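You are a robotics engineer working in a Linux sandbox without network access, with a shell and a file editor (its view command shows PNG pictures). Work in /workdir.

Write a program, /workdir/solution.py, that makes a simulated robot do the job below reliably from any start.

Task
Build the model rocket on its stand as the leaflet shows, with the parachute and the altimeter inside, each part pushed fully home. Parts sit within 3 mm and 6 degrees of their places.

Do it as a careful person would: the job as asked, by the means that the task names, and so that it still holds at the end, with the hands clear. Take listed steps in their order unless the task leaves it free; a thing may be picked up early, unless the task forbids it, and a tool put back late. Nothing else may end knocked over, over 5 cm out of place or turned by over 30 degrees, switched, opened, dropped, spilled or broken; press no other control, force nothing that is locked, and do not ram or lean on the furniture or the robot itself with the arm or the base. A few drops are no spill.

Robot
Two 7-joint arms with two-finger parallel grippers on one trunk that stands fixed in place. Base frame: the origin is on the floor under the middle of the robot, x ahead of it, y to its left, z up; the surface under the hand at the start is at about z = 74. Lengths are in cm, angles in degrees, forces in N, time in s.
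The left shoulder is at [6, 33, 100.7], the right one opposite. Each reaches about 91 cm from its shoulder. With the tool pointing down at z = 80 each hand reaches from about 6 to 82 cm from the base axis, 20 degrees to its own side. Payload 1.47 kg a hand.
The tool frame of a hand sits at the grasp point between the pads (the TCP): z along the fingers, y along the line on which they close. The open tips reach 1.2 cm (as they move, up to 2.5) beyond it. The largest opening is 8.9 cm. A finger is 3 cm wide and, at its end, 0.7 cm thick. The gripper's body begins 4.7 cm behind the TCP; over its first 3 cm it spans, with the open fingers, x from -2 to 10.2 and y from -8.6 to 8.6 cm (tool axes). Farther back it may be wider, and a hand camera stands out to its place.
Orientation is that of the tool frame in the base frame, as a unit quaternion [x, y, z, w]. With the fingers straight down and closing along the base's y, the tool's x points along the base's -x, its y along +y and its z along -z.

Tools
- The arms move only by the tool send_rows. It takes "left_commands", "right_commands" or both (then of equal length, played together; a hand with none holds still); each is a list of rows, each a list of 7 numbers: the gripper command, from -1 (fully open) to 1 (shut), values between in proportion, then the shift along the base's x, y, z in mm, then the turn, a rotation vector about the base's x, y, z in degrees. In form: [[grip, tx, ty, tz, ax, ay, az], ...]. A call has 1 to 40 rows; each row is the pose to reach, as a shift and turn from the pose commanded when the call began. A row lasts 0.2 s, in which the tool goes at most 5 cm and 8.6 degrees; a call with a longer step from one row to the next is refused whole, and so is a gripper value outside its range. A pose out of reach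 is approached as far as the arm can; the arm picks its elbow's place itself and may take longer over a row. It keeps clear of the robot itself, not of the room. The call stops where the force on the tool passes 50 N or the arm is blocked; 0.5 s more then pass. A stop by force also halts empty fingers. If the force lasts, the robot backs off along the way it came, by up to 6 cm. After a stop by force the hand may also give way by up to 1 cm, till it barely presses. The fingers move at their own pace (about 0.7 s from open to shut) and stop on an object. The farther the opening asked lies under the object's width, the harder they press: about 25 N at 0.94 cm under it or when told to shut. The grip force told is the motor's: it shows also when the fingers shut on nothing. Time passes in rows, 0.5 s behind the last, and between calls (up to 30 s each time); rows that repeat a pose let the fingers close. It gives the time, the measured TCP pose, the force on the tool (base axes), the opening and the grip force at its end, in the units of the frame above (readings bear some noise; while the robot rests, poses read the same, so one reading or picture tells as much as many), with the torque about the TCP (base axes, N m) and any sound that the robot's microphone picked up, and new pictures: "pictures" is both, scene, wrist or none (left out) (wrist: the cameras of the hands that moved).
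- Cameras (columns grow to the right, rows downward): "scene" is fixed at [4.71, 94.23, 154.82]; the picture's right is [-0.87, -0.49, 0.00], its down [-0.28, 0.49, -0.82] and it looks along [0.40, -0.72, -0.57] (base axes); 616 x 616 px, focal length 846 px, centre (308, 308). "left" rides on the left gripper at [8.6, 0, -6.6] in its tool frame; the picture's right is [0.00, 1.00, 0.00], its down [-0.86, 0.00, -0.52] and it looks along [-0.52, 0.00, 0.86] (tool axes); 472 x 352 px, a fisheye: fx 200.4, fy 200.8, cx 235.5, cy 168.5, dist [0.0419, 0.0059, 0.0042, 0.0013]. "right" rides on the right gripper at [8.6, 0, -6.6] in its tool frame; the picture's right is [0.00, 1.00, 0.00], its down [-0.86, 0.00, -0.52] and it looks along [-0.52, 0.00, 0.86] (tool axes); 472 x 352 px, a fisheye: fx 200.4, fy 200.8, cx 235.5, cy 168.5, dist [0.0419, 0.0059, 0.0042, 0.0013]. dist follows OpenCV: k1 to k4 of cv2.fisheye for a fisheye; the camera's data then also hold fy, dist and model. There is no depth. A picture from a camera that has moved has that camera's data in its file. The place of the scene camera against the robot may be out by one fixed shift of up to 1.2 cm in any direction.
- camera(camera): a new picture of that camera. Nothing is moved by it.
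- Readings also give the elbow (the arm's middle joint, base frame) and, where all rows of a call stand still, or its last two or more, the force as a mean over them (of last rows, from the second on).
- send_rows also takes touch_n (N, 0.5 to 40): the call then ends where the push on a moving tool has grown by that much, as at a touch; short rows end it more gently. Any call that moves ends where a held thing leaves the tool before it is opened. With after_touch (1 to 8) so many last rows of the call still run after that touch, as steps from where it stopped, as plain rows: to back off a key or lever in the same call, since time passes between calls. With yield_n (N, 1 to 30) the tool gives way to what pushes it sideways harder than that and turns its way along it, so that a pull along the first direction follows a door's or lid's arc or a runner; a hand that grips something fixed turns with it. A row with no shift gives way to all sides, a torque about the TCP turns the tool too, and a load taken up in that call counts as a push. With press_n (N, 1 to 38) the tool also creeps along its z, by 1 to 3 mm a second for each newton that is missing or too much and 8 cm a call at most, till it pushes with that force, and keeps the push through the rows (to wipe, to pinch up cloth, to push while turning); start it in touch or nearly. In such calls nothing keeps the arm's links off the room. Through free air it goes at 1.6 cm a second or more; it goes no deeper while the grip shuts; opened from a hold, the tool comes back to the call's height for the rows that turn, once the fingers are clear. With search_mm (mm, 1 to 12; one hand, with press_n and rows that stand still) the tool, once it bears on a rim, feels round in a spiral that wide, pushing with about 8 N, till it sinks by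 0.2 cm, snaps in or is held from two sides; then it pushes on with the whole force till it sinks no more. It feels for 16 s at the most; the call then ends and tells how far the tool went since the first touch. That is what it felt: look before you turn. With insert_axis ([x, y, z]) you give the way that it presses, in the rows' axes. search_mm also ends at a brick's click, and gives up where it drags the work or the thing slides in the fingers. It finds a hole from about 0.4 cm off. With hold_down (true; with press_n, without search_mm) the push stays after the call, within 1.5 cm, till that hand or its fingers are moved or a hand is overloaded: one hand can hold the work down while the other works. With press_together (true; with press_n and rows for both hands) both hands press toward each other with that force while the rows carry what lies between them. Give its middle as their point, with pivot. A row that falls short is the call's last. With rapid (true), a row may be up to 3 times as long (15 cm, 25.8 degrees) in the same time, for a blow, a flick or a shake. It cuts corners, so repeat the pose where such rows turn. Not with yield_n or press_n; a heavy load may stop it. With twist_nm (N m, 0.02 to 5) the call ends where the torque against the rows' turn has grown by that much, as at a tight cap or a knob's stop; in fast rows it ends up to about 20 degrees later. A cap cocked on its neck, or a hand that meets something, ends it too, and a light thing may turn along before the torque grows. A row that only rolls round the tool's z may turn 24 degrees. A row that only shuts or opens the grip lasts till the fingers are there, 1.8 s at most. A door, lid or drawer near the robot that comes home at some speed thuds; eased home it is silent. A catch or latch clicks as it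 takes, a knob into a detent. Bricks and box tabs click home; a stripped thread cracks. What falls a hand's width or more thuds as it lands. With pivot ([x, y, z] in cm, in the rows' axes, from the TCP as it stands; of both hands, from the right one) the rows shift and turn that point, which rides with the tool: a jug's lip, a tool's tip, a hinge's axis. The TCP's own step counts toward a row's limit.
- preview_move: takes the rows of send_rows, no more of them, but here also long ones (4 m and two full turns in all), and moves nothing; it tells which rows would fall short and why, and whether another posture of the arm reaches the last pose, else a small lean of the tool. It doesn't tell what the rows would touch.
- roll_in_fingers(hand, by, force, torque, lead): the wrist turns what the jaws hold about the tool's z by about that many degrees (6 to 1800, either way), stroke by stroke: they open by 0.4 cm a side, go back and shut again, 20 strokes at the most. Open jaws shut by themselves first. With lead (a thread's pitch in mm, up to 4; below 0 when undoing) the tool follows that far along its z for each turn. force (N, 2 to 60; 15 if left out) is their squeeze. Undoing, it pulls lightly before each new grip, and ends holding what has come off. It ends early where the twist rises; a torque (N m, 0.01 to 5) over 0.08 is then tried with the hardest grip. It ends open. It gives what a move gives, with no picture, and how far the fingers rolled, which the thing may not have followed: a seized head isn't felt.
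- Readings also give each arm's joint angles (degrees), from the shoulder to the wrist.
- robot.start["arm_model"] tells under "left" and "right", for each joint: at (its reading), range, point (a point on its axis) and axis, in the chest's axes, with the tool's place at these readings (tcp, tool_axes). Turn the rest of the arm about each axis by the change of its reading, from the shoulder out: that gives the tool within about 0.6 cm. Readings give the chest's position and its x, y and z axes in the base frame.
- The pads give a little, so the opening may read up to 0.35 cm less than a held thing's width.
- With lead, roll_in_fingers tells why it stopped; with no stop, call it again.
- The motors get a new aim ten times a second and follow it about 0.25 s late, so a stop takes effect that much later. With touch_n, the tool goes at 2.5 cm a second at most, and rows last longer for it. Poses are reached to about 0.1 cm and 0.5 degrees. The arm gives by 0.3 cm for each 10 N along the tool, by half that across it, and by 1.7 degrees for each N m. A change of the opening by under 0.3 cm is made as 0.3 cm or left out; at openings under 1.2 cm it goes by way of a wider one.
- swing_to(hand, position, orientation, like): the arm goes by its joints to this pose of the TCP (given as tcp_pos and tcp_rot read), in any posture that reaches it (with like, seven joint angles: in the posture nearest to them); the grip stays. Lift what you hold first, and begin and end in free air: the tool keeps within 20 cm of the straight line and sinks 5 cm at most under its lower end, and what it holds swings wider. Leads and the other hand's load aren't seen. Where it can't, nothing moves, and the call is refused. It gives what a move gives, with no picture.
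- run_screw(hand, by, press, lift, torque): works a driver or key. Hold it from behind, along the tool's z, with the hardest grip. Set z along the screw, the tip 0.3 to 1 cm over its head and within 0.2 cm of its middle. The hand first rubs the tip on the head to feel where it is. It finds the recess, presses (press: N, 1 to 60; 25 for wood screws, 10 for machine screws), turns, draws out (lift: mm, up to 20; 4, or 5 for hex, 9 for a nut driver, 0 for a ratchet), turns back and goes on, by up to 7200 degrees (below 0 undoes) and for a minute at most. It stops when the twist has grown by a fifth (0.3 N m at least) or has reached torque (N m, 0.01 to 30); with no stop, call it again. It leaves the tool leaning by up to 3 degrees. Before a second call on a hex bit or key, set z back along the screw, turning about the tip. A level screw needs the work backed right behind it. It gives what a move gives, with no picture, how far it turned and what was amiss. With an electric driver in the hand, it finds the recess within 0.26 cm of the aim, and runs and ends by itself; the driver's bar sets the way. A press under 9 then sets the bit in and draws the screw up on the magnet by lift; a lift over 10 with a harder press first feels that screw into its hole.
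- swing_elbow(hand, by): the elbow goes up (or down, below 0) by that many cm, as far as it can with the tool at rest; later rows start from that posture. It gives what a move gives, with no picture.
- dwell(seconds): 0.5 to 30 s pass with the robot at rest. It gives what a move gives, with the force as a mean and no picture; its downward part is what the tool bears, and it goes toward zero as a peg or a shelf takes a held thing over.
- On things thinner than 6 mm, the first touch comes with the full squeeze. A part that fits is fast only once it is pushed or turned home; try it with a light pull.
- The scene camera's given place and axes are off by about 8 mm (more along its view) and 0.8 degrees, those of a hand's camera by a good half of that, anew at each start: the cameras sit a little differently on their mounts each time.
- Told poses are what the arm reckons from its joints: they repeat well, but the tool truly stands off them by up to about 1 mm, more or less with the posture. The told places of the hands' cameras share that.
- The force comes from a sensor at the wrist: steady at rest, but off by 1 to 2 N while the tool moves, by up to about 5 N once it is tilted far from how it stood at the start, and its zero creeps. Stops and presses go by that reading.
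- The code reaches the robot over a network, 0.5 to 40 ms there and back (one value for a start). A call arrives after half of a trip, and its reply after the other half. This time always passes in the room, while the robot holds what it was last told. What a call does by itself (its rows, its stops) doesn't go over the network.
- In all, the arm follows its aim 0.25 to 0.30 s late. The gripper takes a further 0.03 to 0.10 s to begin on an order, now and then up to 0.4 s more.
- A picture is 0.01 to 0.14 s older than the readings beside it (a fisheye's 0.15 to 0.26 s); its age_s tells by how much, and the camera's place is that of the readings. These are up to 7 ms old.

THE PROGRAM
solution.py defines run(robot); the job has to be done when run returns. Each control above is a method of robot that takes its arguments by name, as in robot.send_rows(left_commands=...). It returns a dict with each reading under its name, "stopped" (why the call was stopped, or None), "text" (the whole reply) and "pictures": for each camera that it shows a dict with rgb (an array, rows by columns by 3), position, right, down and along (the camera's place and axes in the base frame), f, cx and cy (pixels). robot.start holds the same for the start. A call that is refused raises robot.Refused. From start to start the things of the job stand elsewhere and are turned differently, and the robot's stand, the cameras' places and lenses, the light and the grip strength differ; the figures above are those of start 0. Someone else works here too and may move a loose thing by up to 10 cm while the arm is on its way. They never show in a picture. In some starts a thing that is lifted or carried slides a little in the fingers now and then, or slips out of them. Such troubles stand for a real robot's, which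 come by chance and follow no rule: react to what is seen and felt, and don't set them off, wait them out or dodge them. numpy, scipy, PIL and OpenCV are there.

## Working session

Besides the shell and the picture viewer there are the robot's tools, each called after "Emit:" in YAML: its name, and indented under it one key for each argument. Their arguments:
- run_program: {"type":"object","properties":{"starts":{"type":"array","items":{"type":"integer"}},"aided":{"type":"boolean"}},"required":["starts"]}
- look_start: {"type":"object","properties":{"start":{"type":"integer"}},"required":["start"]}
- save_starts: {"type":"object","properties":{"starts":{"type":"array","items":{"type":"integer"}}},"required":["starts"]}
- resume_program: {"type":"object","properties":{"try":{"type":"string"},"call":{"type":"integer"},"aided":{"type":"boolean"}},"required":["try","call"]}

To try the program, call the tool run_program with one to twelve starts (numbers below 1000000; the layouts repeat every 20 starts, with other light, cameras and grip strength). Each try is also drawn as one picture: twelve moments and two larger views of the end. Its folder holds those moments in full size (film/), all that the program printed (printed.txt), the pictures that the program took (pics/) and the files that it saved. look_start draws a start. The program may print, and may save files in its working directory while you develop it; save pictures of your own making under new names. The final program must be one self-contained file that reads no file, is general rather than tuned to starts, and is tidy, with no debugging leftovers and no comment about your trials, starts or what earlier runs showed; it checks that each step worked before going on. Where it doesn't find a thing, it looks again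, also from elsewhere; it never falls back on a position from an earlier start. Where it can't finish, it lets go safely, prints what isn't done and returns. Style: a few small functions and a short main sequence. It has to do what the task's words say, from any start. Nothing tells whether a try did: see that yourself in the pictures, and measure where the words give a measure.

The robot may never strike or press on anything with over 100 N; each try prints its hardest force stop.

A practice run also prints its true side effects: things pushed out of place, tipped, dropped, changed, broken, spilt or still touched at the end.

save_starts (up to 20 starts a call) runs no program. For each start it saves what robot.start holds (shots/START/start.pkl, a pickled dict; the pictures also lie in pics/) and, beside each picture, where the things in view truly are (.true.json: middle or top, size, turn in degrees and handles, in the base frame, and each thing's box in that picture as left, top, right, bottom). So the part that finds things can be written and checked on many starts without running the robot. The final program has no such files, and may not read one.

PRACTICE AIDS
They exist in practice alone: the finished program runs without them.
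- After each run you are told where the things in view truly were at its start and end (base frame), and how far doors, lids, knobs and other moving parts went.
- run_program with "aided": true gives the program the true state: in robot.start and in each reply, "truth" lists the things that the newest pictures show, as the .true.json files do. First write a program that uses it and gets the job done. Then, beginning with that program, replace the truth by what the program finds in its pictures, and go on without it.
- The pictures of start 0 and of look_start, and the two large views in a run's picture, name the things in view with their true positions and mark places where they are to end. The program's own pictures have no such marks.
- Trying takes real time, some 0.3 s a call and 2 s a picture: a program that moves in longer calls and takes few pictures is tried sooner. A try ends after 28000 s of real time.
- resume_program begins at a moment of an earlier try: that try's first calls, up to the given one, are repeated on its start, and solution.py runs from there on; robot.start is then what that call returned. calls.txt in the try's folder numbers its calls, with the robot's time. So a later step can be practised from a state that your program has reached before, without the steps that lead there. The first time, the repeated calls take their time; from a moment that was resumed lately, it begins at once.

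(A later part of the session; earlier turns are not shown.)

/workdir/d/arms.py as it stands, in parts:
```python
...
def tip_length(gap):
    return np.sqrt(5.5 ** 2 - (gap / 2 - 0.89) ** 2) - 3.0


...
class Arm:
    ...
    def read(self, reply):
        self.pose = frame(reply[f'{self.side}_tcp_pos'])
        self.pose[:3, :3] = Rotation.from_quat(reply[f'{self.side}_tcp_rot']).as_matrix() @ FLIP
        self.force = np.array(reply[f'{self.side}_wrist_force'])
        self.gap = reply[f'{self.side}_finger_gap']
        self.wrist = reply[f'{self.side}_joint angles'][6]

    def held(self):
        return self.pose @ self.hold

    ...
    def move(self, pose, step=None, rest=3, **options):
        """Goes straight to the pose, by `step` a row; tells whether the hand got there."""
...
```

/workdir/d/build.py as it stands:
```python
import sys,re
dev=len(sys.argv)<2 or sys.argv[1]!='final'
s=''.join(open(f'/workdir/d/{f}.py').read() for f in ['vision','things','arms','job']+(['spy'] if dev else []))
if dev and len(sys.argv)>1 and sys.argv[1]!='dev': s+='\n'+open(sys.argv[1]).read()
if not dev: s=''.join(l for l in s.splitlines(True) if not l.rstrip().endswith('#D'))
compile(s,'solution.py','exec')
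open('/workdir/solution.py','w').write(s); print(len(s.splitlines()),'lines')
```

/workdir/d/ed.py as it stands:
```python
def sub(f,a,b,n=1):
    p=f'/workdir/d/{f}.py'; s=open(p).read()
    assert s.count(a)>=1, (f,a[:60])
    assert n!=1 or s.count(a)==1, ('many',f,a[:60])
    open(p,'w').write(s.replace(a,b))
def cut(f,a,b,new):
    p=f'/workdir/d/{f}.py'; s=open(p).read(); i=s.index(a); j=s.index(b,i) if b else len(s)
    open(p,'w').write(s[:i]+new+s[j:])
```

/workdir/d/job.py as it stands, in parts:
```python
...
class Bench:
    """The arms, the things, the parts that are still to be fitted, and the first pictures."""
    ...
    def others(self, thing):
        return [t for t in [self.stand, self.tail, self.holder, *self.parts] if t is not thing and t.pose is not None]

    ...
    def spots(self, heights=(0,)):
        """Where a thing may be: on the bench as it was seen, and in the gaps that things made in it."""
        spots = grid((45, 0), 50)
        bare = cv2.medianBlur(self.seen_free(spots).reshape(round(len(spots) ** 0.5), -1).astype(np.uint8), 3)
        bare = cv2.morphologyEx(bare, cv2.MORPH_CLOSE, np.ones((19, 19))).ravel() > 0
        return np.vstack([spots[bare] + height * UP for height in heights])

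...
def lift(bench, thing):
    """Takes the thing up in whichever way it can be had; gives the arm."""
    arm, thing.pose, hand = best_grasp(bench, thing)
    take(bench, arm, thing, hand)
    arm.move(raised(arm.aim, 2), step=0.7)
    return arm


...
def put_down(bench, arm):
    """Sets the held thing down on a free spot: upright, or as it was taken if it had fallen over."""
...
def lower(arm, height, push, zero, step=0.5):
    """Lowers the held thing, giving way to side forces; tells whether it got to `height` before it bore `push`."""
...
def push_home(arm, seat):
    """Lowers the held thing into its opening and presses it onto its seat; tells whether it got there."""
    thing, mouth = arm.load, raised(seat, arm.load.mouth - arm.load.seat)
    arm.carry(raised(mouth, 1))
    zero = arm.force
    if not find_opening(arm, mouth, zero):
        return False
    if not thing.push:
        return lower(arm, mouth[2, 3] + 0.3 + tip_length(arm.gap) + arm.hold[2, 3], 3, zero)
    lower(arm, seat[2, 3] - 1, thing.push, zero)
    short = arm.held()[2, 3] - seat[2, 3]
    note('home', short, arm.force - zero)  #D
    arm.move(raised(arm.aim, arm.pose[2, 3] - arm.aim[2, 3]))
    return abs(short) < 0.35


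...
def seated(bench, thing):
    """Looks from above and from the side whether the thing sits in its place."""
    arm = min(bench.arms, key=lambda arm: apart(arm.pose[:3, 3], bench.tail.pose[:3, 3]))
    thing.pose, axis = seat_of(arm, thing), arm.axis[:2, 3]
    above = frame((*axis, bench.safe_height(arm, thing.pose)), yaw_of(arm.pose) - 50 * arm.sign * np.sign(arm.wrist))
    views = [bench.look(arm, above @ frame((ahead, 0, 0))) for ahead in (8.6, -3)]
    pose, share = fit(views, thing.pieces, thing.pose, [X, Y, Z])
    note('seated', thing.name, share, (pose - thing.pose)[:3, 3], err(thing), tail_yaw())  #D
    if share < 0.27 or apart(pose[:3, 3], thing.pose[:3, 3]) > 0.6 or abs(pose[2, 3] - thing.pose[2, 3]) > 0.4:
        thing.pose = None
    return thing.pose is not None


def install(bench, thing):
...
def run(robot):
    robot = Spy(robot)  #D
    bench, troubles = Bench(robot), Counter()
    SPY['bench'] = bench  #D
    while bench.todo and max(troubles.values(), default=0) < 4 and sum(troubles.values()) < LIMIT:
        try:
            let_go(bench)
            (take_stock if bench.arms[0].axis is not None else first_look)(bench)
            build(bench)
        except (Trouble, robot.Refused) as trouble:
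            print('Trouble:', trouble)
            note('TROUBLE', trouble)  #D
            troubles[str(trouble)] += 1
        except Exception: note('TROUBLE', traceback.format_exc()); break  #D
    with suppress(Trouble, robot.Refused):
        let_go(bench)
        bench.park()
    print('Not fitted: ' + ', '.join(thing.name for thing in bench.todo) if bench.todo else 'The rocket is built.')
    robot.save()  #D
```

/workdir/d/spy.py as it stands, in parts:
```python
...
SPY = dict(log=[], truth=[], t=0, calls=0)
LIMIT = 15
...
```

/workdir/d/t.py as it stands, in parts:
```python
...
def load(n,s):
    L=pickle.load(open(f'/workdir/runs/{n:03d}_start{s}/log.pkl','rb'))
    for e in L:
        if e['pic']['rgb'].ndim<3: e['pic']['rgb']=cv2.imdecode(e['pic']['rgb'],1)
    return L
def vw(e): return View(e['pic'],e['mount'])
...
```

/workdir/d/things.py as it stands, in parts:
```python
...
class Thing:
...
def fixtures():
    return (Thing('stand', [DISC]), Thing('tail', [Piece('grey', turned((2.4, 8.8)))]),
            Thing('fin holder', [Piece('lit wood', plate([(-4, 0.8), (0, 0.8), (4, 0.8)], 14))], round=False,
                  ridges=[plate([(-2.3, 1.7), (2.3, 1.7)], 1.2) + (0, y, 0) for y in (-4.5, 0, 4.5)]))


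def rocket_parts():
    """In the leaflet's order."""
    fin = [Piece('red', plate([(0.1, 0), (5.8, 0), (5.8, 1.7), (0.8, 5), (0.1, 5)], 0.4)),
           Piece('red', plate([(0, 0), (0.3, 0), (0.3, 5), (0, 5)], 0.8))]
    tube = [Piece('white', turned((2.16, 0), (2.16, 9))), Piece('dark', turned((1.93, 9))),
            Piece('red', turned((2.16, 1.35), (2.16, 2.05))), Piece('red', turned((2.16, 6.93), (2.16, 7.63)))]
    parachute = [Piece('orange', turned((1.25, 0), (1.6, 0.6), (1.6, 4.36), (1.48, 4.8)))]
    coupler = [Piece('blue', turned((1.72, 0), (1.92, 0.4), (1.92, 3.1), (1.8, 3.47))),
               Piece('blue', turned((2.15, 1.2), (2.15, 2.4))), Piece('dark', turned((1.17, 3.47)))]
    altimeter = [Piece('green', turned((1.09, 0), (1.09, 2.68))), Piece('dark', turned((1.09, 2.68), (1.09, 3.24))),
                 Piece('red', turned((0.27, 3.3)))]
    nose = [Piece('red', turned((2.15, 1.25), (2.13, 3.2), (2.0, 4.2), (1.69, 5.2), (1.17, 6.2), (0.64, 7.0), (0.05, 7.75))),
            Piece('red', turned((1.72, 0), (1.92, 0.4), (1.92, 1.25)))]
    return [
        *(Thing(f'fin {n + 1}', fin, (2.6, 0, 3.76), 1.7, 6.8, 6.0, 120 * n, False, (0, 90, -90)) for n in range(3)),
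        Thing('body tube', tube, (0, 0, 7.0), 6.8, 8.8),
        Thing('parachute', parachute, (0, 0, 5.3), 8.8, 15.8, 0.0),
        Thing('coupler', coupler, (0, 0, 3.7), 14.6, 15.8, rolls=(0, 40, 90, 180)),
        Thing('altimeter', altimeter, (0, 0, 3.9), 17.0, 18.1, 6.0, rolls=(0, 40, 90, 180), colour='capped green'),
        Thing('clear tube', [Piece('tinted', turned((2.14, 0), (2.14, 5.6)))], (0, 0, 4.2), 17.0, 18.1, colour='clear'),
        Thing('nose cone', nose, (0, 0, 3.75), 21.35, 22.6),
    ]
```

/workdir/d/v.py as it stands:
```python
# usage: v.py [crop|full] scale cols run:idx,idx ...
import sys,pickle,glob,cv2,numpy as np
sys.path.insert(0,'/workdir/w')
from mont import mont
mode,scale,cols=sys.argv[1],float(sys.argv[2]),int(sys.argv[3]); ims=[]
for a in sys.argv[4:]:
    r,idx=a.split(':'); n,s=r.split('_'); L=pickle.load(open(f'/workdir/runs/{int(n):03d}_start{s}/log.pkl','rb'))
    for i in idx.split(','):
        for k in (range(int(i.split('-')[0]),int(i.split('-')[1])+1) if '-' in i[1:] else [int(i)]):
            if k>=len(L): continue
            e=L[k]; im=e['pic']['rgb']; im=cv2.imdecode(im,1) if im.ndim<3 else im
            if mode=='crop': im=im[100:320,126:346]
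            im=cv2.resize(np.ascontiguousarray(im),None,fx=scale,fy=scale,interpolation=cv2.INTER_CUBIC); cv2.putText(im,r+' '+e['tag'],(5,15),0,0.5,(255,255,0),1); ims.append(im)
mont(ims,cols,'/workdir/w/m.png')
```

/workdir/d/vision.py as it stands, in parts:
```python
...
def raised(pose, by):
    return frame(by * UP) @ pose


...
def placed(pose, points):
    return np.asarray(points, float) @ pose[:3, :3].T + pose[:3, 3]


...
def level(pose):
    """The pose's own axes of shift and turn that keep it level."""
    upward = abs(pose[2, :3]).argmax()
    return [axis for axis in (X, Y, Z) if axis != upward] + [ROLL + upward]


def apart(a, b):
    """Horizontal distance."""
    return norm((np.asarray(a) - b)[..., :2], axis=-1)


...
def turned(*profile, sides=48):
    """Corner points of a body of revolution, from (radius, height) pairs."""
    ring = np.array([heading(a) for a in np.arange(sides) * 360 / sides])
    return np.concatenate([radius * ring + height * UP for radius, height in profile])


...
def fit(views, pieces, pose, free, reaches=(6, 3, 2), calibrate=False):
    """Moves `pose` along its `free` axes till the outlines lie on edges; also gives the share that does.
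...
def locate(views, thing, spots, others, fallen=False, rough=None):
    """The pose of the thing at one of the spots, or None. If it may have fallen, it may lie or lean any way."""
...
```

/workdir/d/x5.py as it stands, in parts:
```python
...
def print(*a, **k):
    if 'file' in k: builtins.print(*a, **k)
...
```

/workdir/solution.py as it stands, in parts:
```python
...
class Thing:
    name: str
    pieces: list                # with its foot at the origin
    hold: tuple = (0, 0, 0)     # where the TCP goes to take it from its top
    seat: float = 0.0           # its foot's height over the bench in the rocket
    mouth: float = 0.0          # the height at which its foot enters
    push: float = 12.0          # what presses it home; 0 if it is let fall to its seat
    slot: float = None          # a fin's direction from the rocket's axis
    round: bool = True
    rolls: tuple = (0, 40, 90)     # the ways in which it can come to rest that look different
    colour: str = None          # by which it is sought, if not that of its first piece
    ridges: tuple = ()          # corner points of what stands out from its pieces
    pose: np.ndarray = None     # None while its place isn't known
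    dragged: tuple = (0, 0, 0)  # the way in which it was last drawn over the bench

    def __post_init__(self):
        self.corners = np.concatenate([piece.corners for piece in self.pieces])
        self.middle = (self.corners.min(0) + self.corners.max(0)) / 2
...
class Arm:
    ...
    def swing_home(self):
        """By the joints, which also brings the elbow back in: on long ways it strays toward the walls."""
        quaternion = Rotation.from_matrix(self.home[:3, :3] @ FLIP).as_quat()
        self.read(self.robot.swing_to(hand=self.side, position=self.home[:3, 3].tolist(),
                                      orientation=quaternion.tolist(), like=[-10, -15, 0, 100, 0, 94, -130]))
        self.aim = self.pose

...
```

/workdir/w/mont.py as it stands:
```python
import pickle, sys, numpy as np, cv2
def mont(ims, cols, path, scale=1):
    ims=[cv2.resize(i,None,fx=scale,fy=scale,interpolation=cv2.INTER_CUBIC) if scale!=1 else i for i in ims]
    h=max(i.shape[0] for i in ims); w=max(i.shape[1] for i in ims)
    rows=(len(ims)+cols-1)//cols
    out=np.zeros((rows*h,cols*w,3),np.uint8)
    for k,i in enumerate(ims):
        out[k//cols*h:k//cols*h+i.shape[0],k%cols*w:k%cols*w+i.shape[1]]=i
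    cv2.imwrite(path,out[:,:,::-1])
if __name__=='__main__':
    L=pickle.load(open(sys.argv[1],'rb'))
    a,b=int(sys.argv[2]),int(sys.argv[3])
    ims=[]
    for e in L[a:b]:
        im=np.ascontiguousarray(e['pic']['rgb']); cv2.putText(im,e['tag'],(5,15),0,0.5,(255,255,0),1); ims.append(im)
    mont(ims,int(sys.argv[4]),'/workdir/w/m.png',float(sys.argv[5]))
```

```bash
cd /workdir; python3 - <<'E'
import sys; sys.path.insert(0,'d')
from ed import *
sub('job',"if share < 0.27 or apart","if share < 0.32 or apart")
E
cat > d/t26.py <<'E'
exec(open('/workdir/d/t.py').read())
from multiprocessing import Pool
note=lambda *a:0
def setup(L,i):
    b=Bench.__new__(Bench); b.stand,b.tail,b.holder=fixtures(); b.parts=rocket_parts(); b.views=[vw(e) for e in L[:20]]
    for t in [b.stand,b.tail,b.holder,*b.parts]: t.pose=L[i]['poses'].get(t.name)
    return b
def job(f):
    n,s=f.split('/')[3].split('_start'); L=load(int(n),s); out=[]
    tags=[e['tag'].split()[1] for e in L]
    for i in range(len(L)-6):
        if tags[i:i+6]==['survey']*6 and (i==0 or tags[i-1]!='survey') and 'clear tube' in L[i]['todo']:
            b=setup(L,max(i,24)); t=b.parts[7]; V=[vw(e) for e in L[i:i+6]]
            T=[q for e in L[i:i+6] for q in e['truth'] or [] if 'clear' in q['name']]
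            if not T or (i and T[0]['tilt']<5 and (i%3)): continue
            sp=b.spots((0,2) if i else (0,)); p=locate(V,t,sp,b.others(t),i>0)
            if p is None: out.append(f'{n}_{s}:{i} NONE'); continue
            e=norm(placed(p,t.middle)-T[0]['centre']); sh=fit(V,t.pieces,p,level(p),(3,2))[1]
            q=locate(V,t,sp[apart(sp,T[0]['centre'])>7],b.others(t),i>0)
            out.append(f'{n}_{s}:{i} e{e:.1f} s{sh:.2f}'+('' if q is None else ' FAKE %.2f'%fit(V,t.pieces,q,level(q),(3,2))[1])+(' lying' if T[0]['tilt']>5 else ''))
    return out
if __name__=='__main__':
    print('; '.join(sum(Pool(2).map(job,sorted(glob.glob('/workdir/runs/02[2-9]_start*/log.pkl'))),[])))
E
OMP_NUM_THREADS=1 python3 -W ignore d/t26.py
```

```text
022_2:0 e0.2 s0.68; 022_4:0 e0.2 s0.47; 022_7:0 e0.1 s0.79; 023_0:0 e0.2 s0.53; 023_0:39 e0.6 s0.59 FAKE 0.39; 023_1:0 e0.2 s0.85; 023_3:0 e0.1 s0.78; 024_0:0 e0.1 s0.62; 024_10:0 e0.3 s0.75; 024_10:24 e0.4 s0.75; 024_10:60 e0.4 s0.78; 024_10:96 e0.3 s0.76; 024_10:138 e0.3 s0.74; 024_8:0 e0.0 s0.84; 024_8:30 e0.2 s0.82; 024_8:54 e0.2 s0.82 FAKE 0.37; 024_8:123 e0.1 s0.88 FAKE 0.57; 024_9:0 e0.1 s0.84; 025_10:0 e0.3 s0.75; 025_10:30 e0.3 s0.79; 025_10:69 e0.4 s0.79; 025_10:123 e0.4 s0.81; 025_11:0 e0.1 s0.69; 025_11:45 e0.2 s0.77; 025_11:69 e0.2 s0.74; 025_11:117 e0.1 s0.81; 025_11:135 e0.1 s0.66; 025_12:0 e0.1 s0.69; 025_12:24 e0.5 s0.60; 025_12:66 e0.1 s0.74; 025_12:99 e0.2 s0.70; 026_10:0 e0.3 s0.78; 026_10:72 e0.3 s0.77; 026_11:0 e0.1 s0.73; 026_11:45 e0.2 s0.78; 026_11:129 e0.2 s0.73; 026_12:0 e0.1 s0.67; 026_12:45 e0.6 s0.75; 026_12:105 e0.6 s0.70; 027_10:0 e0.3 s0.78; 027_10:57 e0.3 s0.75; 027_13:0 e0.2 s0.71; 027_13:72 e0.5 s0.71 FAKE 0.34; 027_14:0 e0.2 s0.67; 027_14:30 e0.2 s0.82 FAKE 0.41; 027_14:108 e0.3 s0.82 FAKE 0.40;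 027_15:0 e0.2 s0.54; 027_15:30 e0.3 s0.66 FAKE 0.52; 027_15:72 e0.3 s0.60 FAKE 0.39; 028_25:0 e0.1 s0.60; 028_26:0 e0.3 s0.73; 028_26:66 e0.2 s0.69 FAKE 0.39; 028_30:0 e0.2 s0.79; 028_31:0 e0.1 s0.80; 028_32:0 e0.2 s0.71; 028_33:0 e0.1 s0.74; 029_34:0 e0.2 s0.78; 029_34:36 e0.1 s0.82 FAKE 0.38; 029_35:0 e0.3 s0.73; 029_36:0 e0.2 s0.75; 029_36:27 e0.2 s0.72 FAKE 0.50; 029_37:0 e0.2 s0.87; 029_38:0 e0.2 s0.64; 029_39:0 e0.1 s0.74; 029_39:69 e0.1 s0.76
```

```bash
cd /workdir; grep -n "tinted\|share < 0.32" d/vision.py d/things.py d/job.py | cut -c1-160; awk '$1>=384 && $1<=397 || $1>=447 && $1<=460 || $1>=508 && $1<=566' runs/029_start39/out.txt | grep -v guess | cut -c1-190; grep -E '^(39[3-6]|45[4-9]) ' runs/029_start39/joints.txt | cut -c1-130
```

```text
d/vision.py:164:    'tinted': lambda v: 1.5 * v.light - 12 * np.hypot(v.warm + 0.15, v.blue - 0.05),
d/things.py:83:        Thing('clear tube', [Piece('tinted', turned((2.14, 0), (2.14, 5.6)))], (0, 0, 4.2), 17.0, 18.1, colour='clear'),
d/job.py:495:    if share < 0.32 or apart(pose[:3, 3], thing.pose[:3, 3]) > 0.6 or abs(pose[2, 3] - thing.pose[2, 3]) > 0.4:
 384  64   614 seek coupler [ 35.24 -14.73  75.73] err [ 0.07  0.03 -0.06] true [35.2, -14.8, 75.8] tilt 180/0
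 387  64   629 grasp coupler right yaw -104.56 up 0.71 rel -0.71 cost 3.24 room 4.82
 391  65   637    confirm coupler 0.90 [ 0.    0.   -0.04] err [ 0.08  0.03 -0.03] true [35.2, -14.8, 75.8] tilt 180/0
 394  66   640    confirm coupler 0.91 [ 0.    0.01 -0.02] err [ 0.06  0.03 -0.01] true [35.2, -14.8, 75.8] tilt 180/0
 395  66   642    shut 3.80 [0.5 0.5 2.7]
 396  66   643    >> send_rows ['stopped in row 5 (right hand): the held thing left the tool; the commanded pose is now the measured one']
 396  66   643 TROUBLE the coupler slipped out of the fingers
 447  78   742 grasp coupler right yaw -44.66 up 0.71 rel -0.71 cost 3.24 room 4.55
 451  79   748    confirm coupler 1.00 [ 0.    0.12 -0.23] err [0.04 0.04 0.18] true [34.1, -14.7, 75.8] tilt 174/0
 454  80   752    confirm coupler 0.91 [ 0.   -0.15  0.13] err [0.07 0.07 0.06] true [34.1, -14.7, 75.8] tilt 179/0
 455  80   753    shut 3.72 [0.3 0.2 0.2]
 459  80   761    >> send_rows ['heard: thud', 'stopped in row 5 (right hand): the held thing left the tool; the commanded pose is now the measured one']
 459  80   761 TROUBLE the coupler slipped out of the fingers
 508  92   852 grasp coupler right yaw -89.63 up 0.71 rel -0.71 cost 3.12 room 6.85
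 512  93   857    confirm coupler 0.97 [ 0.    0.31 -0.19] err [ 5.92 -8.19  0.16] true [34.1, -14.7, 75.8] tilt 168/0
 515  94   861    confirm coupler 0.84 [0.   0.01 0.13] err [ 5.84 -8.19  0.04] true [34.1, -14.7, 75.8] tilt 166/0
 516  94   863    shut 3.96 [-1.   0.2  3.4]
 529  95   891    confirm coupler 0.65 [-0.13  0.31  0.  ] err [-0.15 -0.3  -0.13] true [41.9, 12.4, 114.7] tilt 20/21
 532  96   895    confirm coupler 0.42 [-0.07 -0.04 -0.  ] err [-0.11 -0.37 -0.1 ] true [41.9, 12.4, 114.7] tilt 20/21
 533  96   897    shut 4.36 [ 2.6  0.6 -1.8]
 542  96   921    touch [0.   0.   0.01] [-0.2 -0.5 -1. ]
 544  97   922    in hand coupler 0.48 [-0.07  0.06  0.  ] gap 4.36 TRUE [ 0.34 -0.01  0.2 ] tilt 6
 544  97   922    mouth 0.40 [0.01 0.06]
 546  97   925       z 90.11 [52.72 -1.11] [-0.1  0.1  0.2]
 547  97   927       z 89.79 [52.71 -1.13] [-0.1  0.1  0.3]
 548  97   928       z 89.49 [52.68 -1.14] [-0.3  0.1  0. ]
 549  97   929       z 89.44 [52.75 -1.15] [-0.1  0.2  2.8]
 550  97   931       z 88.88 [52.76 -1.13] [-0.3  0.1  0. ]
 550  97   931 entered coupler left 0 [ 0.03 -0.05]
 550  97   931       z 88.88 [52.76 -1.13] [-0.3  0.1  0. ]
 551  97   932       z 88.67 [52.59 -1.19] [-1.6 -0.2  4.3]
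 552  97   934       z 88.62 [52.56 -1.24] [-2.5  0.2  7.7]
 553  97   935       z 88.43 [52.61 -1.3 ] [-2.6  1.3 10.1]
 554  97   936       z 88.40 [52.63 -1.31] [-2.9  1.2 13.7]
 554  97   936 home -0.20 [-2.9  1.2 13.7]
 563  99   947 seated coupler 0.86 [-0.02  0.1  -0.1 ] err [-0.06 -0.28  0.03] true [52.8, -0.9, 90.3] tilt 0/0 [1.0]
 566  99   953 grasp altimeter left yaw 75.00 up 1.00 rel 1.00 cost 0.22 room 2.60
393 r [ 36. -14.  79.] [ 10.  33.  39. 116. -36.  86.  -4.] [ 24. -26. 123.] take lift pick install
395 r [ 36. -14.  79.] [ 10.  32.  39. 116. -36.  86.  -4.] [ 24. -26. 123.] grip take lift pick
396 r [ 36. -14.  81.] [ 10.  30.  40. 116. -34.  88.  -6.] [ 23. -27. 124.] lift pick install build
455 r [ 35. -15.  79.] [   6.   17.    6.  133.   35.   67. -146.] [ 19. -31. 127.] grip take lift pick
456 r [ 35. -15.  81.] [   6.   14.    6.  133.   34.   69. -144.] [ 18. -31. 128.] lift pick install build
457 r [ 35. -15.  99.] [   4.   -4.    5.  123.   32.   95. -132.] [  9. -32. 130.] travel go hand_over pick
458 r [ 35. -15.  99.] [   8.  -28.   20.  138.   10.   69. -113.] [ -4. -33. 129.] travel go hand_over pick
459 r [ 36. -11. 101.] [  0. -24.  31. 130.  12.  72. -75.] [ -2. -30. 129.] travel go hand_over pick
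```

```bash
cd /workdir; ls shots | head -3; python3 - <<'E'
import json,glob
f=sorted(glob.glob('shots/0/pics/*scene*.true.json'))
d=json.load(open(f[0]))
for t in (d if isinstance(d,list) else d.get('things',d)):
    print(json.dumps(t)[:330])
E
```

```text
0
1
10
{"name": "rocket fin", "centre": [54.6, 33.1, 77.3], "size": [5.8, 0.8, 5.0], "yaw": -1.0, "tilt": 0, "foot_top_z": [74.8, 79.7], "box": [168, 447, 208, 479]}
{"name": "rocket fin", "centre": [54.5, 28.6, 77.3], "size": [5.8, 0.8, 5.0], "yaw": -1.0, "tilt": 0, "foot_top_z": [74.8, 79.7], "box": [189, 425, 228, 457]}
{"name": "rocket fin", "centre": [54.5, 24.1, 77.3], "size": [5.8, 0.8, 5.0], "yaw": -1.0, "tilt": 0, "foot_top_z": [74.8, 79.7], "box": [209, 405, 246, 437]}
{"name": "white body tube", "centre": [64.9, 8.5, 78.5], "size": [4.3, 4.3, 9.0], "yaw": 90.0, "tilt": 0, "foot_top_z": [74.0, 83.0], "box": [209, 293, 240, 357]}
{"name": "packed parachute", "centre": [57.6, -4.2, 76.4], "size": [3.3, 3.3, 4.8], "yaw": -96.0, "tilt": 0, "foot_top_z": [74.0, 78.8], "box": [297, 292, 317, 307]}
{"name": "blue coupler", "centre": [41.5, -1.3, 75.7], "size": [4.3, 4.3, 3.5], "yaw": 0.0, "tilt": 0, "foot_top_z": [74.0, 77.5], "box": [376, 334, 405, 367]}
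{"name": "rocket altimeter", "centre": [59.5, 11.6, 75.7], "size": [2.2, 2.2, 3.4], "yaw": 178.0, "tilt": 0, "foot_top_z": [74.0, 77.4], "box": [237, 349, 253, 375]}
{"name": "clear payload tube", "centre": [53.8, -16.8, 76.8], "size": [4.3, 4.3, 5.6], "yaw": -74.0, "tilt": 0, "foot_top_z": [74.0, 79.6], "box": [349, 255, 375, 296]}
{"name": "red nose cone", "centre": [47.5, 15.7, 77.8], "size": [4.3, 4.3, 7.7], "yaw": -16.0, "tilt": 0, "foot_top_z": [74.0, 81.7], "box": [286, 370, 317, 421]}
{"name": "rocket tail", "centre": [53.1, 4.0, 79.0], "size": [4.9, 4.4, 7.6], "yaw": -90.0, "tilt": 0, "foot_top_z": [75.2, 82.8], "box": [292, 303, 325, 360]}
{"name": "fin holder", "centre": [54.4, 28.7, 74.9], "size": [14.0, 8.0, 1.8], "yaw": -91.0, "tilt": 0, "foot_top_z": [74.0, 75.8], "box": [153, 408, 262, 498]}
{"name": "folded teal t-shirt", "centre": [48.8, 54.8, 77.1], "size": [21.5, 24.4, 2.1], "yaw": -89.0, "tilt": 0, "foot_top_z": [75.9, 78.3], "box": [0, 508, 249, 616]}
{"name": "folded teal t-shirt", "centre": [49.1, 55.2, 75.0], "size": [21.5, 24.4, 2.1], "yaw": -91.0, "tilt": 0, "foot_top_z": [73.8, 76.2], "box": [233, 596, 243, 616]}
{"name": "rocket leaflet", "centre": [83.7, -1.8, 87.3], "size": [42.0, 19.3, 26.5], "yaw": -85.0, "tilt": 0, "foot_top_z": [74.0, 100.5], "box": [38, 92, 253, 368]}
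```

View /workdir/start0/pics/000_scene.png

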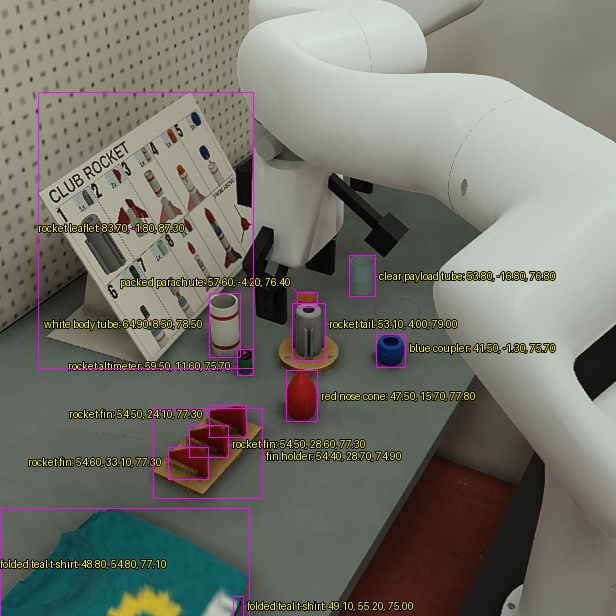

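```bash
cd /workdir; for n in parachute 'body tube' altimeter coupler; do echo "$n: $(cat runs/02[289]_start*/out.txt | grep "in hand $n" | sed -E 's/.*gap ([0-9.]+).*/\1/' | sort | tr '\n' ' ')"; done; cat runs/02[289]_start*/out.txt | grep -E "entered parachute" | cut -c16-80 | head -16; python3 d/v.py crop 2 4 29_37:50,51 29_38:50,51
```

```text
parachute: 3.19 3.20 3.21 3.24 3.24 3.24 3.25 3.25 3.28 3.28 3.28 3.28 3.28 3.29 3.29 
body tube: 4.20 4.20 4.20 4.23 4.23 4.23 4.24 4.24 4.25 4.25 4.27 4.28 4.28 4.29 4.29 
altimeter: 2.16 2.16 2.16 2.16 2.16 2.20 2.20 2.20 2.21 2.21 2.21 2.21 2.21 2.21 2.21 
coupler: 4.20 4.20 4.20 4.21 4.24 4.24 4.27 4.28 4.28 4.28 4.28 4.28 4.28 4.29 4.36 
entered parachute right 0 [0.02 0.01]
entered parachute right 0 [ 0.01 -0.  ]
entered parachute right 0 [ 0.03 -0.  ]
entered parachute right 0 [ 0.07 -0.02]
entered parachute right 0 [-0.04 -0.04]
entered parachute right 0 [ 0.02 -0.05]
entered parachute left 0 [-0.01 -0.03]
entered parachute right 0 [0.06 0.02]
entered parachute right 0 [-0.04 -0.01]
entered parachute left 0 [0.04 0.01]
entered parachute right 0 [ 0.08 -0.03]
entered parachute right 0 [-0.06  0.03]
entered parachute right 0 [-0.04  0.02]
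entered parachute right 0 [-0.02 -0.04]
entered parachute left 0 [ 0.03 -0.01]
```

View /workdir/w/m.png

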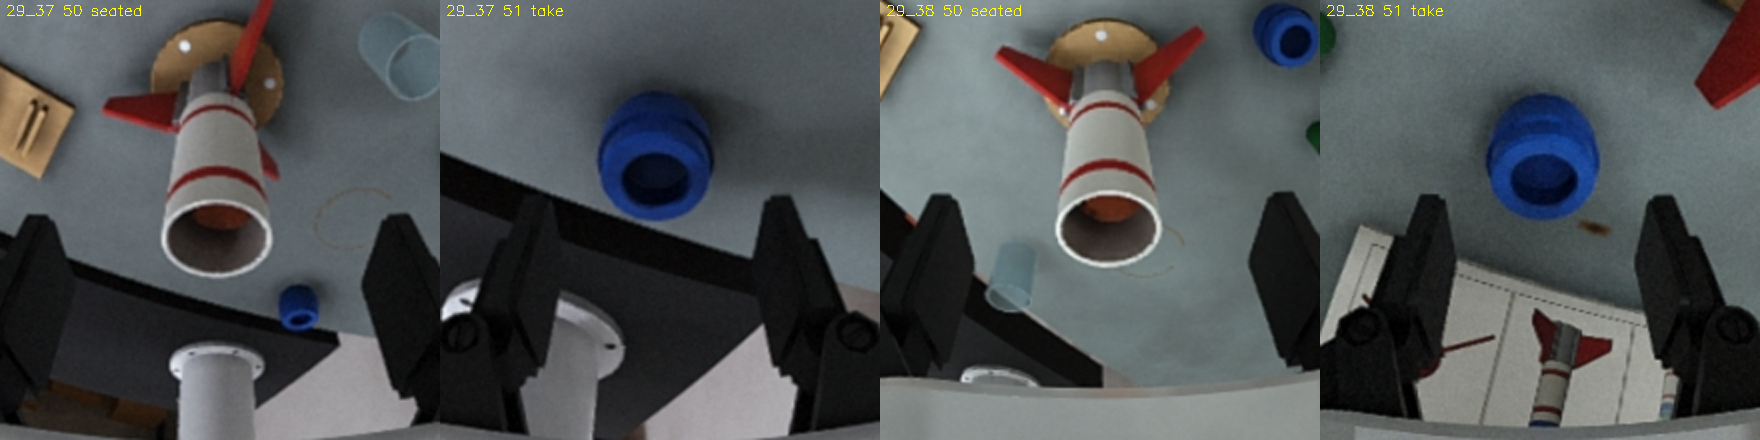

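```bash
cd /workdir; python3 - <<'E'
import sys; sys.path.insert(0,'d')
from ed import *
sub('job',"max(troubles.values(), default=0) < 4 and sum(troubles.values()) < LIMIT:","max(troubles.values(), default=0) < 6 and sum(troubles.values()) < 24:")
sub('things',"turned((1.25, 0), (1.6, 0.6), (1.6, 4.36), (1.48, 4.8))","turned((1.25, 0), (1.6, 0.6), (1.6, 4.36), (1.48, 4.8))")
E
cat > d/x6.py <<'E'
# parachute release variants
VAR = dict(name='A', n=0)
_release, _lower = release, lower
def release(arm):
    if arm.load.name == 'parachute' and arm.pose[2, 3] > 90 and 'slow' in VAR['name']:
        load, arm.load = arm.load, None
        for extra in (-0.35, -0.05, 0.25):
            arm.opening = 3.25 + extra
            arm.move(arm.aim); note('   ease', arm.gap)
        arm.opening = 0; arm.load = load
    _release(arm)
def build(bench):
    tube, chute = bench.parts[3], bench.parts[4]
    while VAR['n'] < 12:
        VAR['name'] = ['deep', 'shallow', 'deep slow', 'shallow slow'][VAR['n'] % 4]
        chute.hold = (0, 0, 5.3 if 'deep' in VAR['name'] else 6.3)
        bench.todo[:] = [tube, chute]
        install(bench, tube); install(bench, chute)
        T = {t['name']: t for t in SPY['truth']}
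        note('RESULT', VAR['name'], np.array(T['packed parachute']['centre']) - T['white body tube']['centre'])
        VAR['n'] += 1
        bench.todo[:] = [tube, chute]
        chute.hold = (0, 0, 5.3)
        for t in (tube, chute):
            arm = lift(bench, t); arm.move(raised(arm.aim, 7), step=1); put_down(bench, arm)
    bench.todo.clear()
import builtins
def print(*a, **k):
    if 'file' in k: builtins.print(*a, **k)
E
python3 d/build.py d/x6.py
```

```text
1192 lines
```

Emit:
run_program:
  starts: [31,38]
  aided: true

```text
start 31: the program ran to its end; ended at 2260 s after 1427 calls; force stops 0; side effects: none; picture: runs/030_start31/film.png
truly, at the start (base frame, cm): rocket fin middle [36.5, 16.0, 77.3], turned 31.0 degrees; rocket fin middle [38.8, 12.1, 77.3], turned 31.0 degrees; rocket fin middle [41.1, 8.2, 77.3], turned 31.0 degrees; white body tube middle [67.0, 10.0, 78.5], turned 172.0 degrees; packed parachute middle [54.2, 8.7, 76.4], turned 103.0 degrees; blue coupler middle [57.3, -16.3, 75.7], turned -55.0 degrees; rocket altimeter middle [55.3, -4.9, 75.7], turned 132.0 degrees; clear payload tube middle [35.8, -28.5, 76.8], turned -108.0 degrees; red nose cone middle [50.9, 20.3, 77.8], turned 159.0 degrees; rocket tail middle [48.1, -6.0, 79.0], turned -90.0 degrees; fin holder middle [38.7, 12.1, 74.9], turned -59.0 degrees; folded teal t-shirt middle [43.8, 44.8, 77.1], turned -89.0 degrees
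truly, at the end (base frame, cm): rocket fin middle [36.5, 16.0, 77.3], turned 31.0 degrees; rocket fin middle [38.8, 12.1, 77.3], turned 31.0 degrees; rocket fin middle [41.1, 8.2, 77.3], turned 31.0 degrees; white body tube middle [36.5, -15.6, 78.5], turned -45.0 degrees; packed parachute middle [45.0, -20.6, 76.4], turned 57.0 degrees; blue coupler middle [57.3, -16.3, 75.7], turned -55.0 degrees; rocket altimeter middle [55.3, -4.9, 75.7], turned 132.0 degrees; clear payload tube middle [35.8, -28.5, 76.8], turned -108.0 degrees; red nose cone middle [50.9, 20.3, 77.8], turned 159.0 degrees; folded teal t-shirt middle [43.8, 44.8, 77.1], turned -89.0 degrees; folded teal t-shirt middle [44.1, 45.2, 75.0], turned -91.0 degrees

start 38: the program ran to its end; ended at 2495 s after 1518 calls; force stops 0; side effects: none; picture: runs/030_start38/film.png
truly, at the start (base frame, cm): rocket fin middle [32.8, 20.5, 77.3], turned 13.0 degrees; rocket fin middle [33.9, 16.1, 77.3], turned 13.0 degrees; rocket fin middle [34.9, 11.7, 77.3], turned 13.0 degrees; white body tube middle [47.5, -11.2, 78.5], turned -38.0 degrees; packed parachute middle [46.8, -20.8, 76.4], turned -13.0 degrees; blue coupler middle [60.6, -4.6, 75.7], turned -53.0 degrees; rocket altimeter middle [60.3, -15.2, 75.7], turned -103.0 degrees; clear payload tube middle [29.7, -11.5, 76.8], turned 103.0 degrees; red nose cone middle [57.1, 25.7, 77.8], turned 165.0 degrees; rocket tail middle [48.1, -1.0, 79.0], turned -90.0 degrees; fin holder middle [33.8, 16.1, 74.9], turned -77.0 degrees; folded teal t-shirt middle [43.8, 49.8, 77.1], turned -89.0 degrees; folded teal t-shirt middle [44.1, 50.2, 75.0], turned -91.0 degrees
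truly, at the end (base frame, cm): rocket fin middle [32.8, 20.5, 77.3], turned 13.0 degrees; rocket fin middle [33.9, 16.1, 77.3], turned 13.0 degrees; rocket fin middle [34.9, 11.7, 77.3], turned 13.0 degrees; white body tube middle [40.4, -14.2, 78.5], turned 176.0 degrees; packed parachute middle [47.7, 14.1, 76.4], turned -72.0 degrees; blue coupler middle [60.6, -4.6, 75.7], turned -53.0 degrees; rocket altimeter middle [60.3, -15.2, 75.7], turned -103.0 degrees; clear payload tube middle [29.7, -11.5, 76.8], turned 103.0 degrees; red nose cone middle [57.1, 25.7, 77.8], turned 165.0 degrees; folded teal t-shirt middle [43.8, 49.8, 77.1], turned -89.0 degrees; folded teal t-shirt middle [44.1, 50.2, 75.0], turned -91.0 degrees
```

```bash
cd /workdir; grep -h 'RESULT' runs/030_start*/out.txt | cut -c23- | sort; grep -h -E 'TROUBLE' runs/030_start*/out.txt | cut -c1-150; grep -h ease runs/030_start31/out.txt | head -6
```

```text
deep [ 0.  -0.3 -0.1]
deep [ 0.2  0.1 -0.1]
deep [ 0.2  0.2 -0.1]
deep [ 0.2  0.2 -0.1]
deep [-0.1  0.2 -0.1]
deep [-0.1  0.2 -0.1]
deep slow [ 0.   0.1 -0.1]
deep slow [ 0.1  0.  -0.1]
deep slow [ 0.2 -0.1 -0.1]
deep slow [-0.1  0.1 -0.1]
deep slow [-0.2  0.1 -0.1]
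deep slow [-0.3 -0.1 -0.1]
shallow [ 0.   0.  -0.1]
shallow [ 0.1  0.  -0.1]
shallow [ 0.2 -0.1 -0.1]
shallow [-0.1  0.1 -0.1]
shallow [-0.1  0.2 -0.1]
shallow [-0.1 -0.2 -0.1]
shallow slow [ 0.   0.2 -0.1]
shallow slow [ 0.1  0.  -0.1]
shallow slow [ 0.1 -0.1 -0.1]
shallow slow [ 0.3 -0.2 -0.1]
shallow slow [-0.1  0.  -0.1]
shallow slow [-0.1 -0.1 -0.1]
 238  43   391 TROUBLE the parachute is not where it was
 376  59   595    ease 3.24
 377  59   597    ease 3.24
 378  59   598    ease 3.52
 491  73   777    ease 3.29
 492  73   778    ease 3.15
 493  73   780    ease 3.56
```

```bash
cd /workdir; python3 - <<'E'
import sys; sys.path.insert(0,'d')
from ed import *
sub('things',"Thing('parachute', parachute, (0, 0, 5.3)","Thing('parachute', parachute, (0, 0, 6.3)")
sub('job',"""    if not thing.push:
        return lower(arm, mouth[2, 3] + 0.3 + tip_length(arm.gap) + arm.hold[2, 3], 3, zero)
""","""    if not thing.push:
        deepest = mouth[2, 3] + tip_length(arm.gap) + arm.hold[2, 3]
        lower(arm, deepest + 0.1, 2, zero)
        return arm.held()[2, 3] < deepest + 0.5
""")
E
grep -h -B3 TROUBLE runs/030_start*/out.txt | cut -c1-170
python3 - <<'E'
import re,glob,collections
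D=collections.defaultdict(list)
for f in glob.glob('/workdir/runs/0[23][0-9]_start*/out.txt'):
    if int(f.split('/')[3][:3])<22: continue
    for l in open(f):
        m=re.search(r'(confirm|in hand|stock) ([a-z ]+?)(?: \d)? (\d\.\d\d) ',l)
        if m: D[m[1],m[2]].append(float(m[3]))
        m=re.search(r'(axis|mouth) (\d\.\d\d) ',l)
        if m: D[m[1],''].append(float(m[2]))
        m=re.search(r'calibrated \w+ (\d\.\d\d) ',l)
        if m: D['calib',''].append(float(m[1]))
for k in sorted(D): print(k,len(D[k]),sorted(D[k])[:7])
E
```

```text
 232  42   381 seated body tube 0.79 [-0.09 -0.02  0.02] err [0.11 0.22 0.  ] true [47.7, -1.0, 85.3] tilt 0/0 [0.0]
 235  42   386 grasp parachute left yaw 90.23 up 1.00 rel 1.00 cost 0.23 room 2.29
 238  43   391    confirm parachute 0.00 [-0.  0.  0.] err [ 3.98 -8.8  -0.  ] true [43.9, 22.7, 76.4] tilt 0/0
 238  43   391 TROUBLE the parachute is not where it was
('axis', '') 97 [0.62, 0.63, 0.64, 0.66, 0.66, 0.66, 0.66]
('calib', '') 70 [0.86, 0.86, 0.86, 0.87, 0.87, 0.88, 0.88]
('confirm', 'altimeter') 80 [0.0, 0.07, 0.56, 0.59, 0.63, 0.66, 0.68]
('confirm', 'body tube') 164 [0.44, 0.47, 0.52, 0.53, 0.6, 0.61, 0.61]
('confirm', 'clear tube') 63 [0.0, 0.0, 0.24, 0.3, 0.31, 0.34, 0.34]
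('confirm', 'coupler') 67 [0.0, 0.42, 0.65, 0.72, 0.73, 0.79, 0.79]
('confirm', 'fin') 236 [0.36, 0.43, 0.49, 0.52, 0.53, 0.55, 0.55]
('confirm', 'nose cone') 48 [0.53, 0.72, 0.74, 0.76, 0.77, 0.78, 0.79]
('confirm', 'parachute') 158 [0.0, 0.0, 0.55, 0.61, 0.69, 0.75, 0.75]
('in hand', 'altimeter') 21 [0.66, 0.68, 0.71, 0.72, 0.74, 0.75, 0.76]
('in hand', 'body tube') 47 [0.41, 0.43, 0.45, 0.46, 0.47, 0.47, 0.5]
('in hand', 'clear tube') 22 [0.23, 0.3, 0.31, 0.33, 0.35, 0.37, 0.41]
('in hand', 'coupler') 22 [0.48, 0.58, 0.63, 0.66, 0.66, 0.72, 0.76]
('in hand', 'fin') 97 [0.17, 0.2, 0.22, 0.24, 0.24, 0.25, 0.26]
('in hand', 'nose cone') 21 [0.57, 0.67, 0.69, 0.72, 0.73, 0.74, 0.74]
('in hand', 'parachute') 46 [0.52, 0.56, 0.57, 0.59, 0.61, 0.61, 0.63]
('mouth', '') 132 [0.28, 0.28, 0.37, 0.38, 0.4, 0.4, 0.41]
('stock', 'altimeter') 61 [0.58, 0.6, 0.6, 0.65, 0.65, 0.66, 0.67]
('stock', 'body tube') 37 [0.44, 0.44, 0.44, 0.45, 0.46, 0.46, 0.46]
('stock', 'clear tube') 66 [0.0, 0.51, 0.52, 0.56, 0.57, 0.57, 0.58]
('stock', 'coupler') 55 [0.78, 0.78, 0.81, 0.82, 0.83, 0.83, 0.84]
('stock', 'fin') 47 [0.31, 0.32, 0.32, 0.33, 0.34, 0.35, 0.36]
('stock', 'nose cone') 70 [0.85, 0.86, 0.87, 0.87, 0.88, 0.88, 0.89]
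('stock', 'parachute') 52 [0.71, 0.71, 0.72, 0.72, 0.73, 0.74, 0.74]
```

```bash
cd /workdir; python3 - <<'E'
import sys; sys.path.insert(0,'d')
from ed import *
sub('arms','"""By the joints, which also brings the elbow back in: on long ways it strays toward the walls."""','"""Goes home by the joints, with the elbow tucked in."""')
sub('things',"    rolls: tuple = (0, 40, 90)     # the ways in which it can come to rest that look different","    rolls: tuple = (0, 40, 90)  # the ways in which it can come to rest that look different")
E
python3 d/build.py final; grep -n -E '#D|note\(|SPY|LIMIT|truth|open\(' solution.py; python3 -m pyflakes solution.py 2>&1 | head; awk 'length>140' solution.py | wc -l; tail -32 solution.py; ls runs | sed 's/.*start//' | sort -nu | tr '\n' ' '
```

```text
1048 lines
python3.13: No module named pyflakes
2
        raise Trouble(f'the {thing.name} does not go in')
    if not thing.round:
        turn_back(bench, arm)
    release(arm)
    if not seated(bench, thing):
        raise Trouble(f'the {thing.name} does not sit in its place')
    bench.todo.remove(thing)


def build(bench):
    """Fits the remaining parts in their order; those that stand where the fins go are set aside first."""
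    for part in bench.todo:
        if part.round and not bench.todo[0].round and apart(part.centre(), bench.tail.centre()) < 11:
            put_down(bench, lift(bench, part))
    while bench.todo:
        install(bench, bench.todo[0])


def run(robot):
    bench, troubles = Bench(robot), Counter()
    while bench.todo and max(troubles.values(), default=0) < 6 and sum(troubles.values()) < 24:
        try:
            let_go(bench)
            (take_stock if bench.arms[0].axis is not None else first_look)(bench)
            build(bench)
        except (Trouble, robot.Refused) as trouble:
            print('Trouble:', trouble)
            troubles[str(trouble)] += 1
    with suppress(Trouble, robot.Refused):
        let_go(bench)
        bench.park()
    print('Not fitted: ' + ', '.join(thing.name for thing in bench.todo) if bench.todo else 'The rocket is built.')
0 1 2 3 4 5 6 7 8 9 10 11 12 13 14 15 16 17 25 26 30 31 32 33 34 35 36 37 38 39 
```

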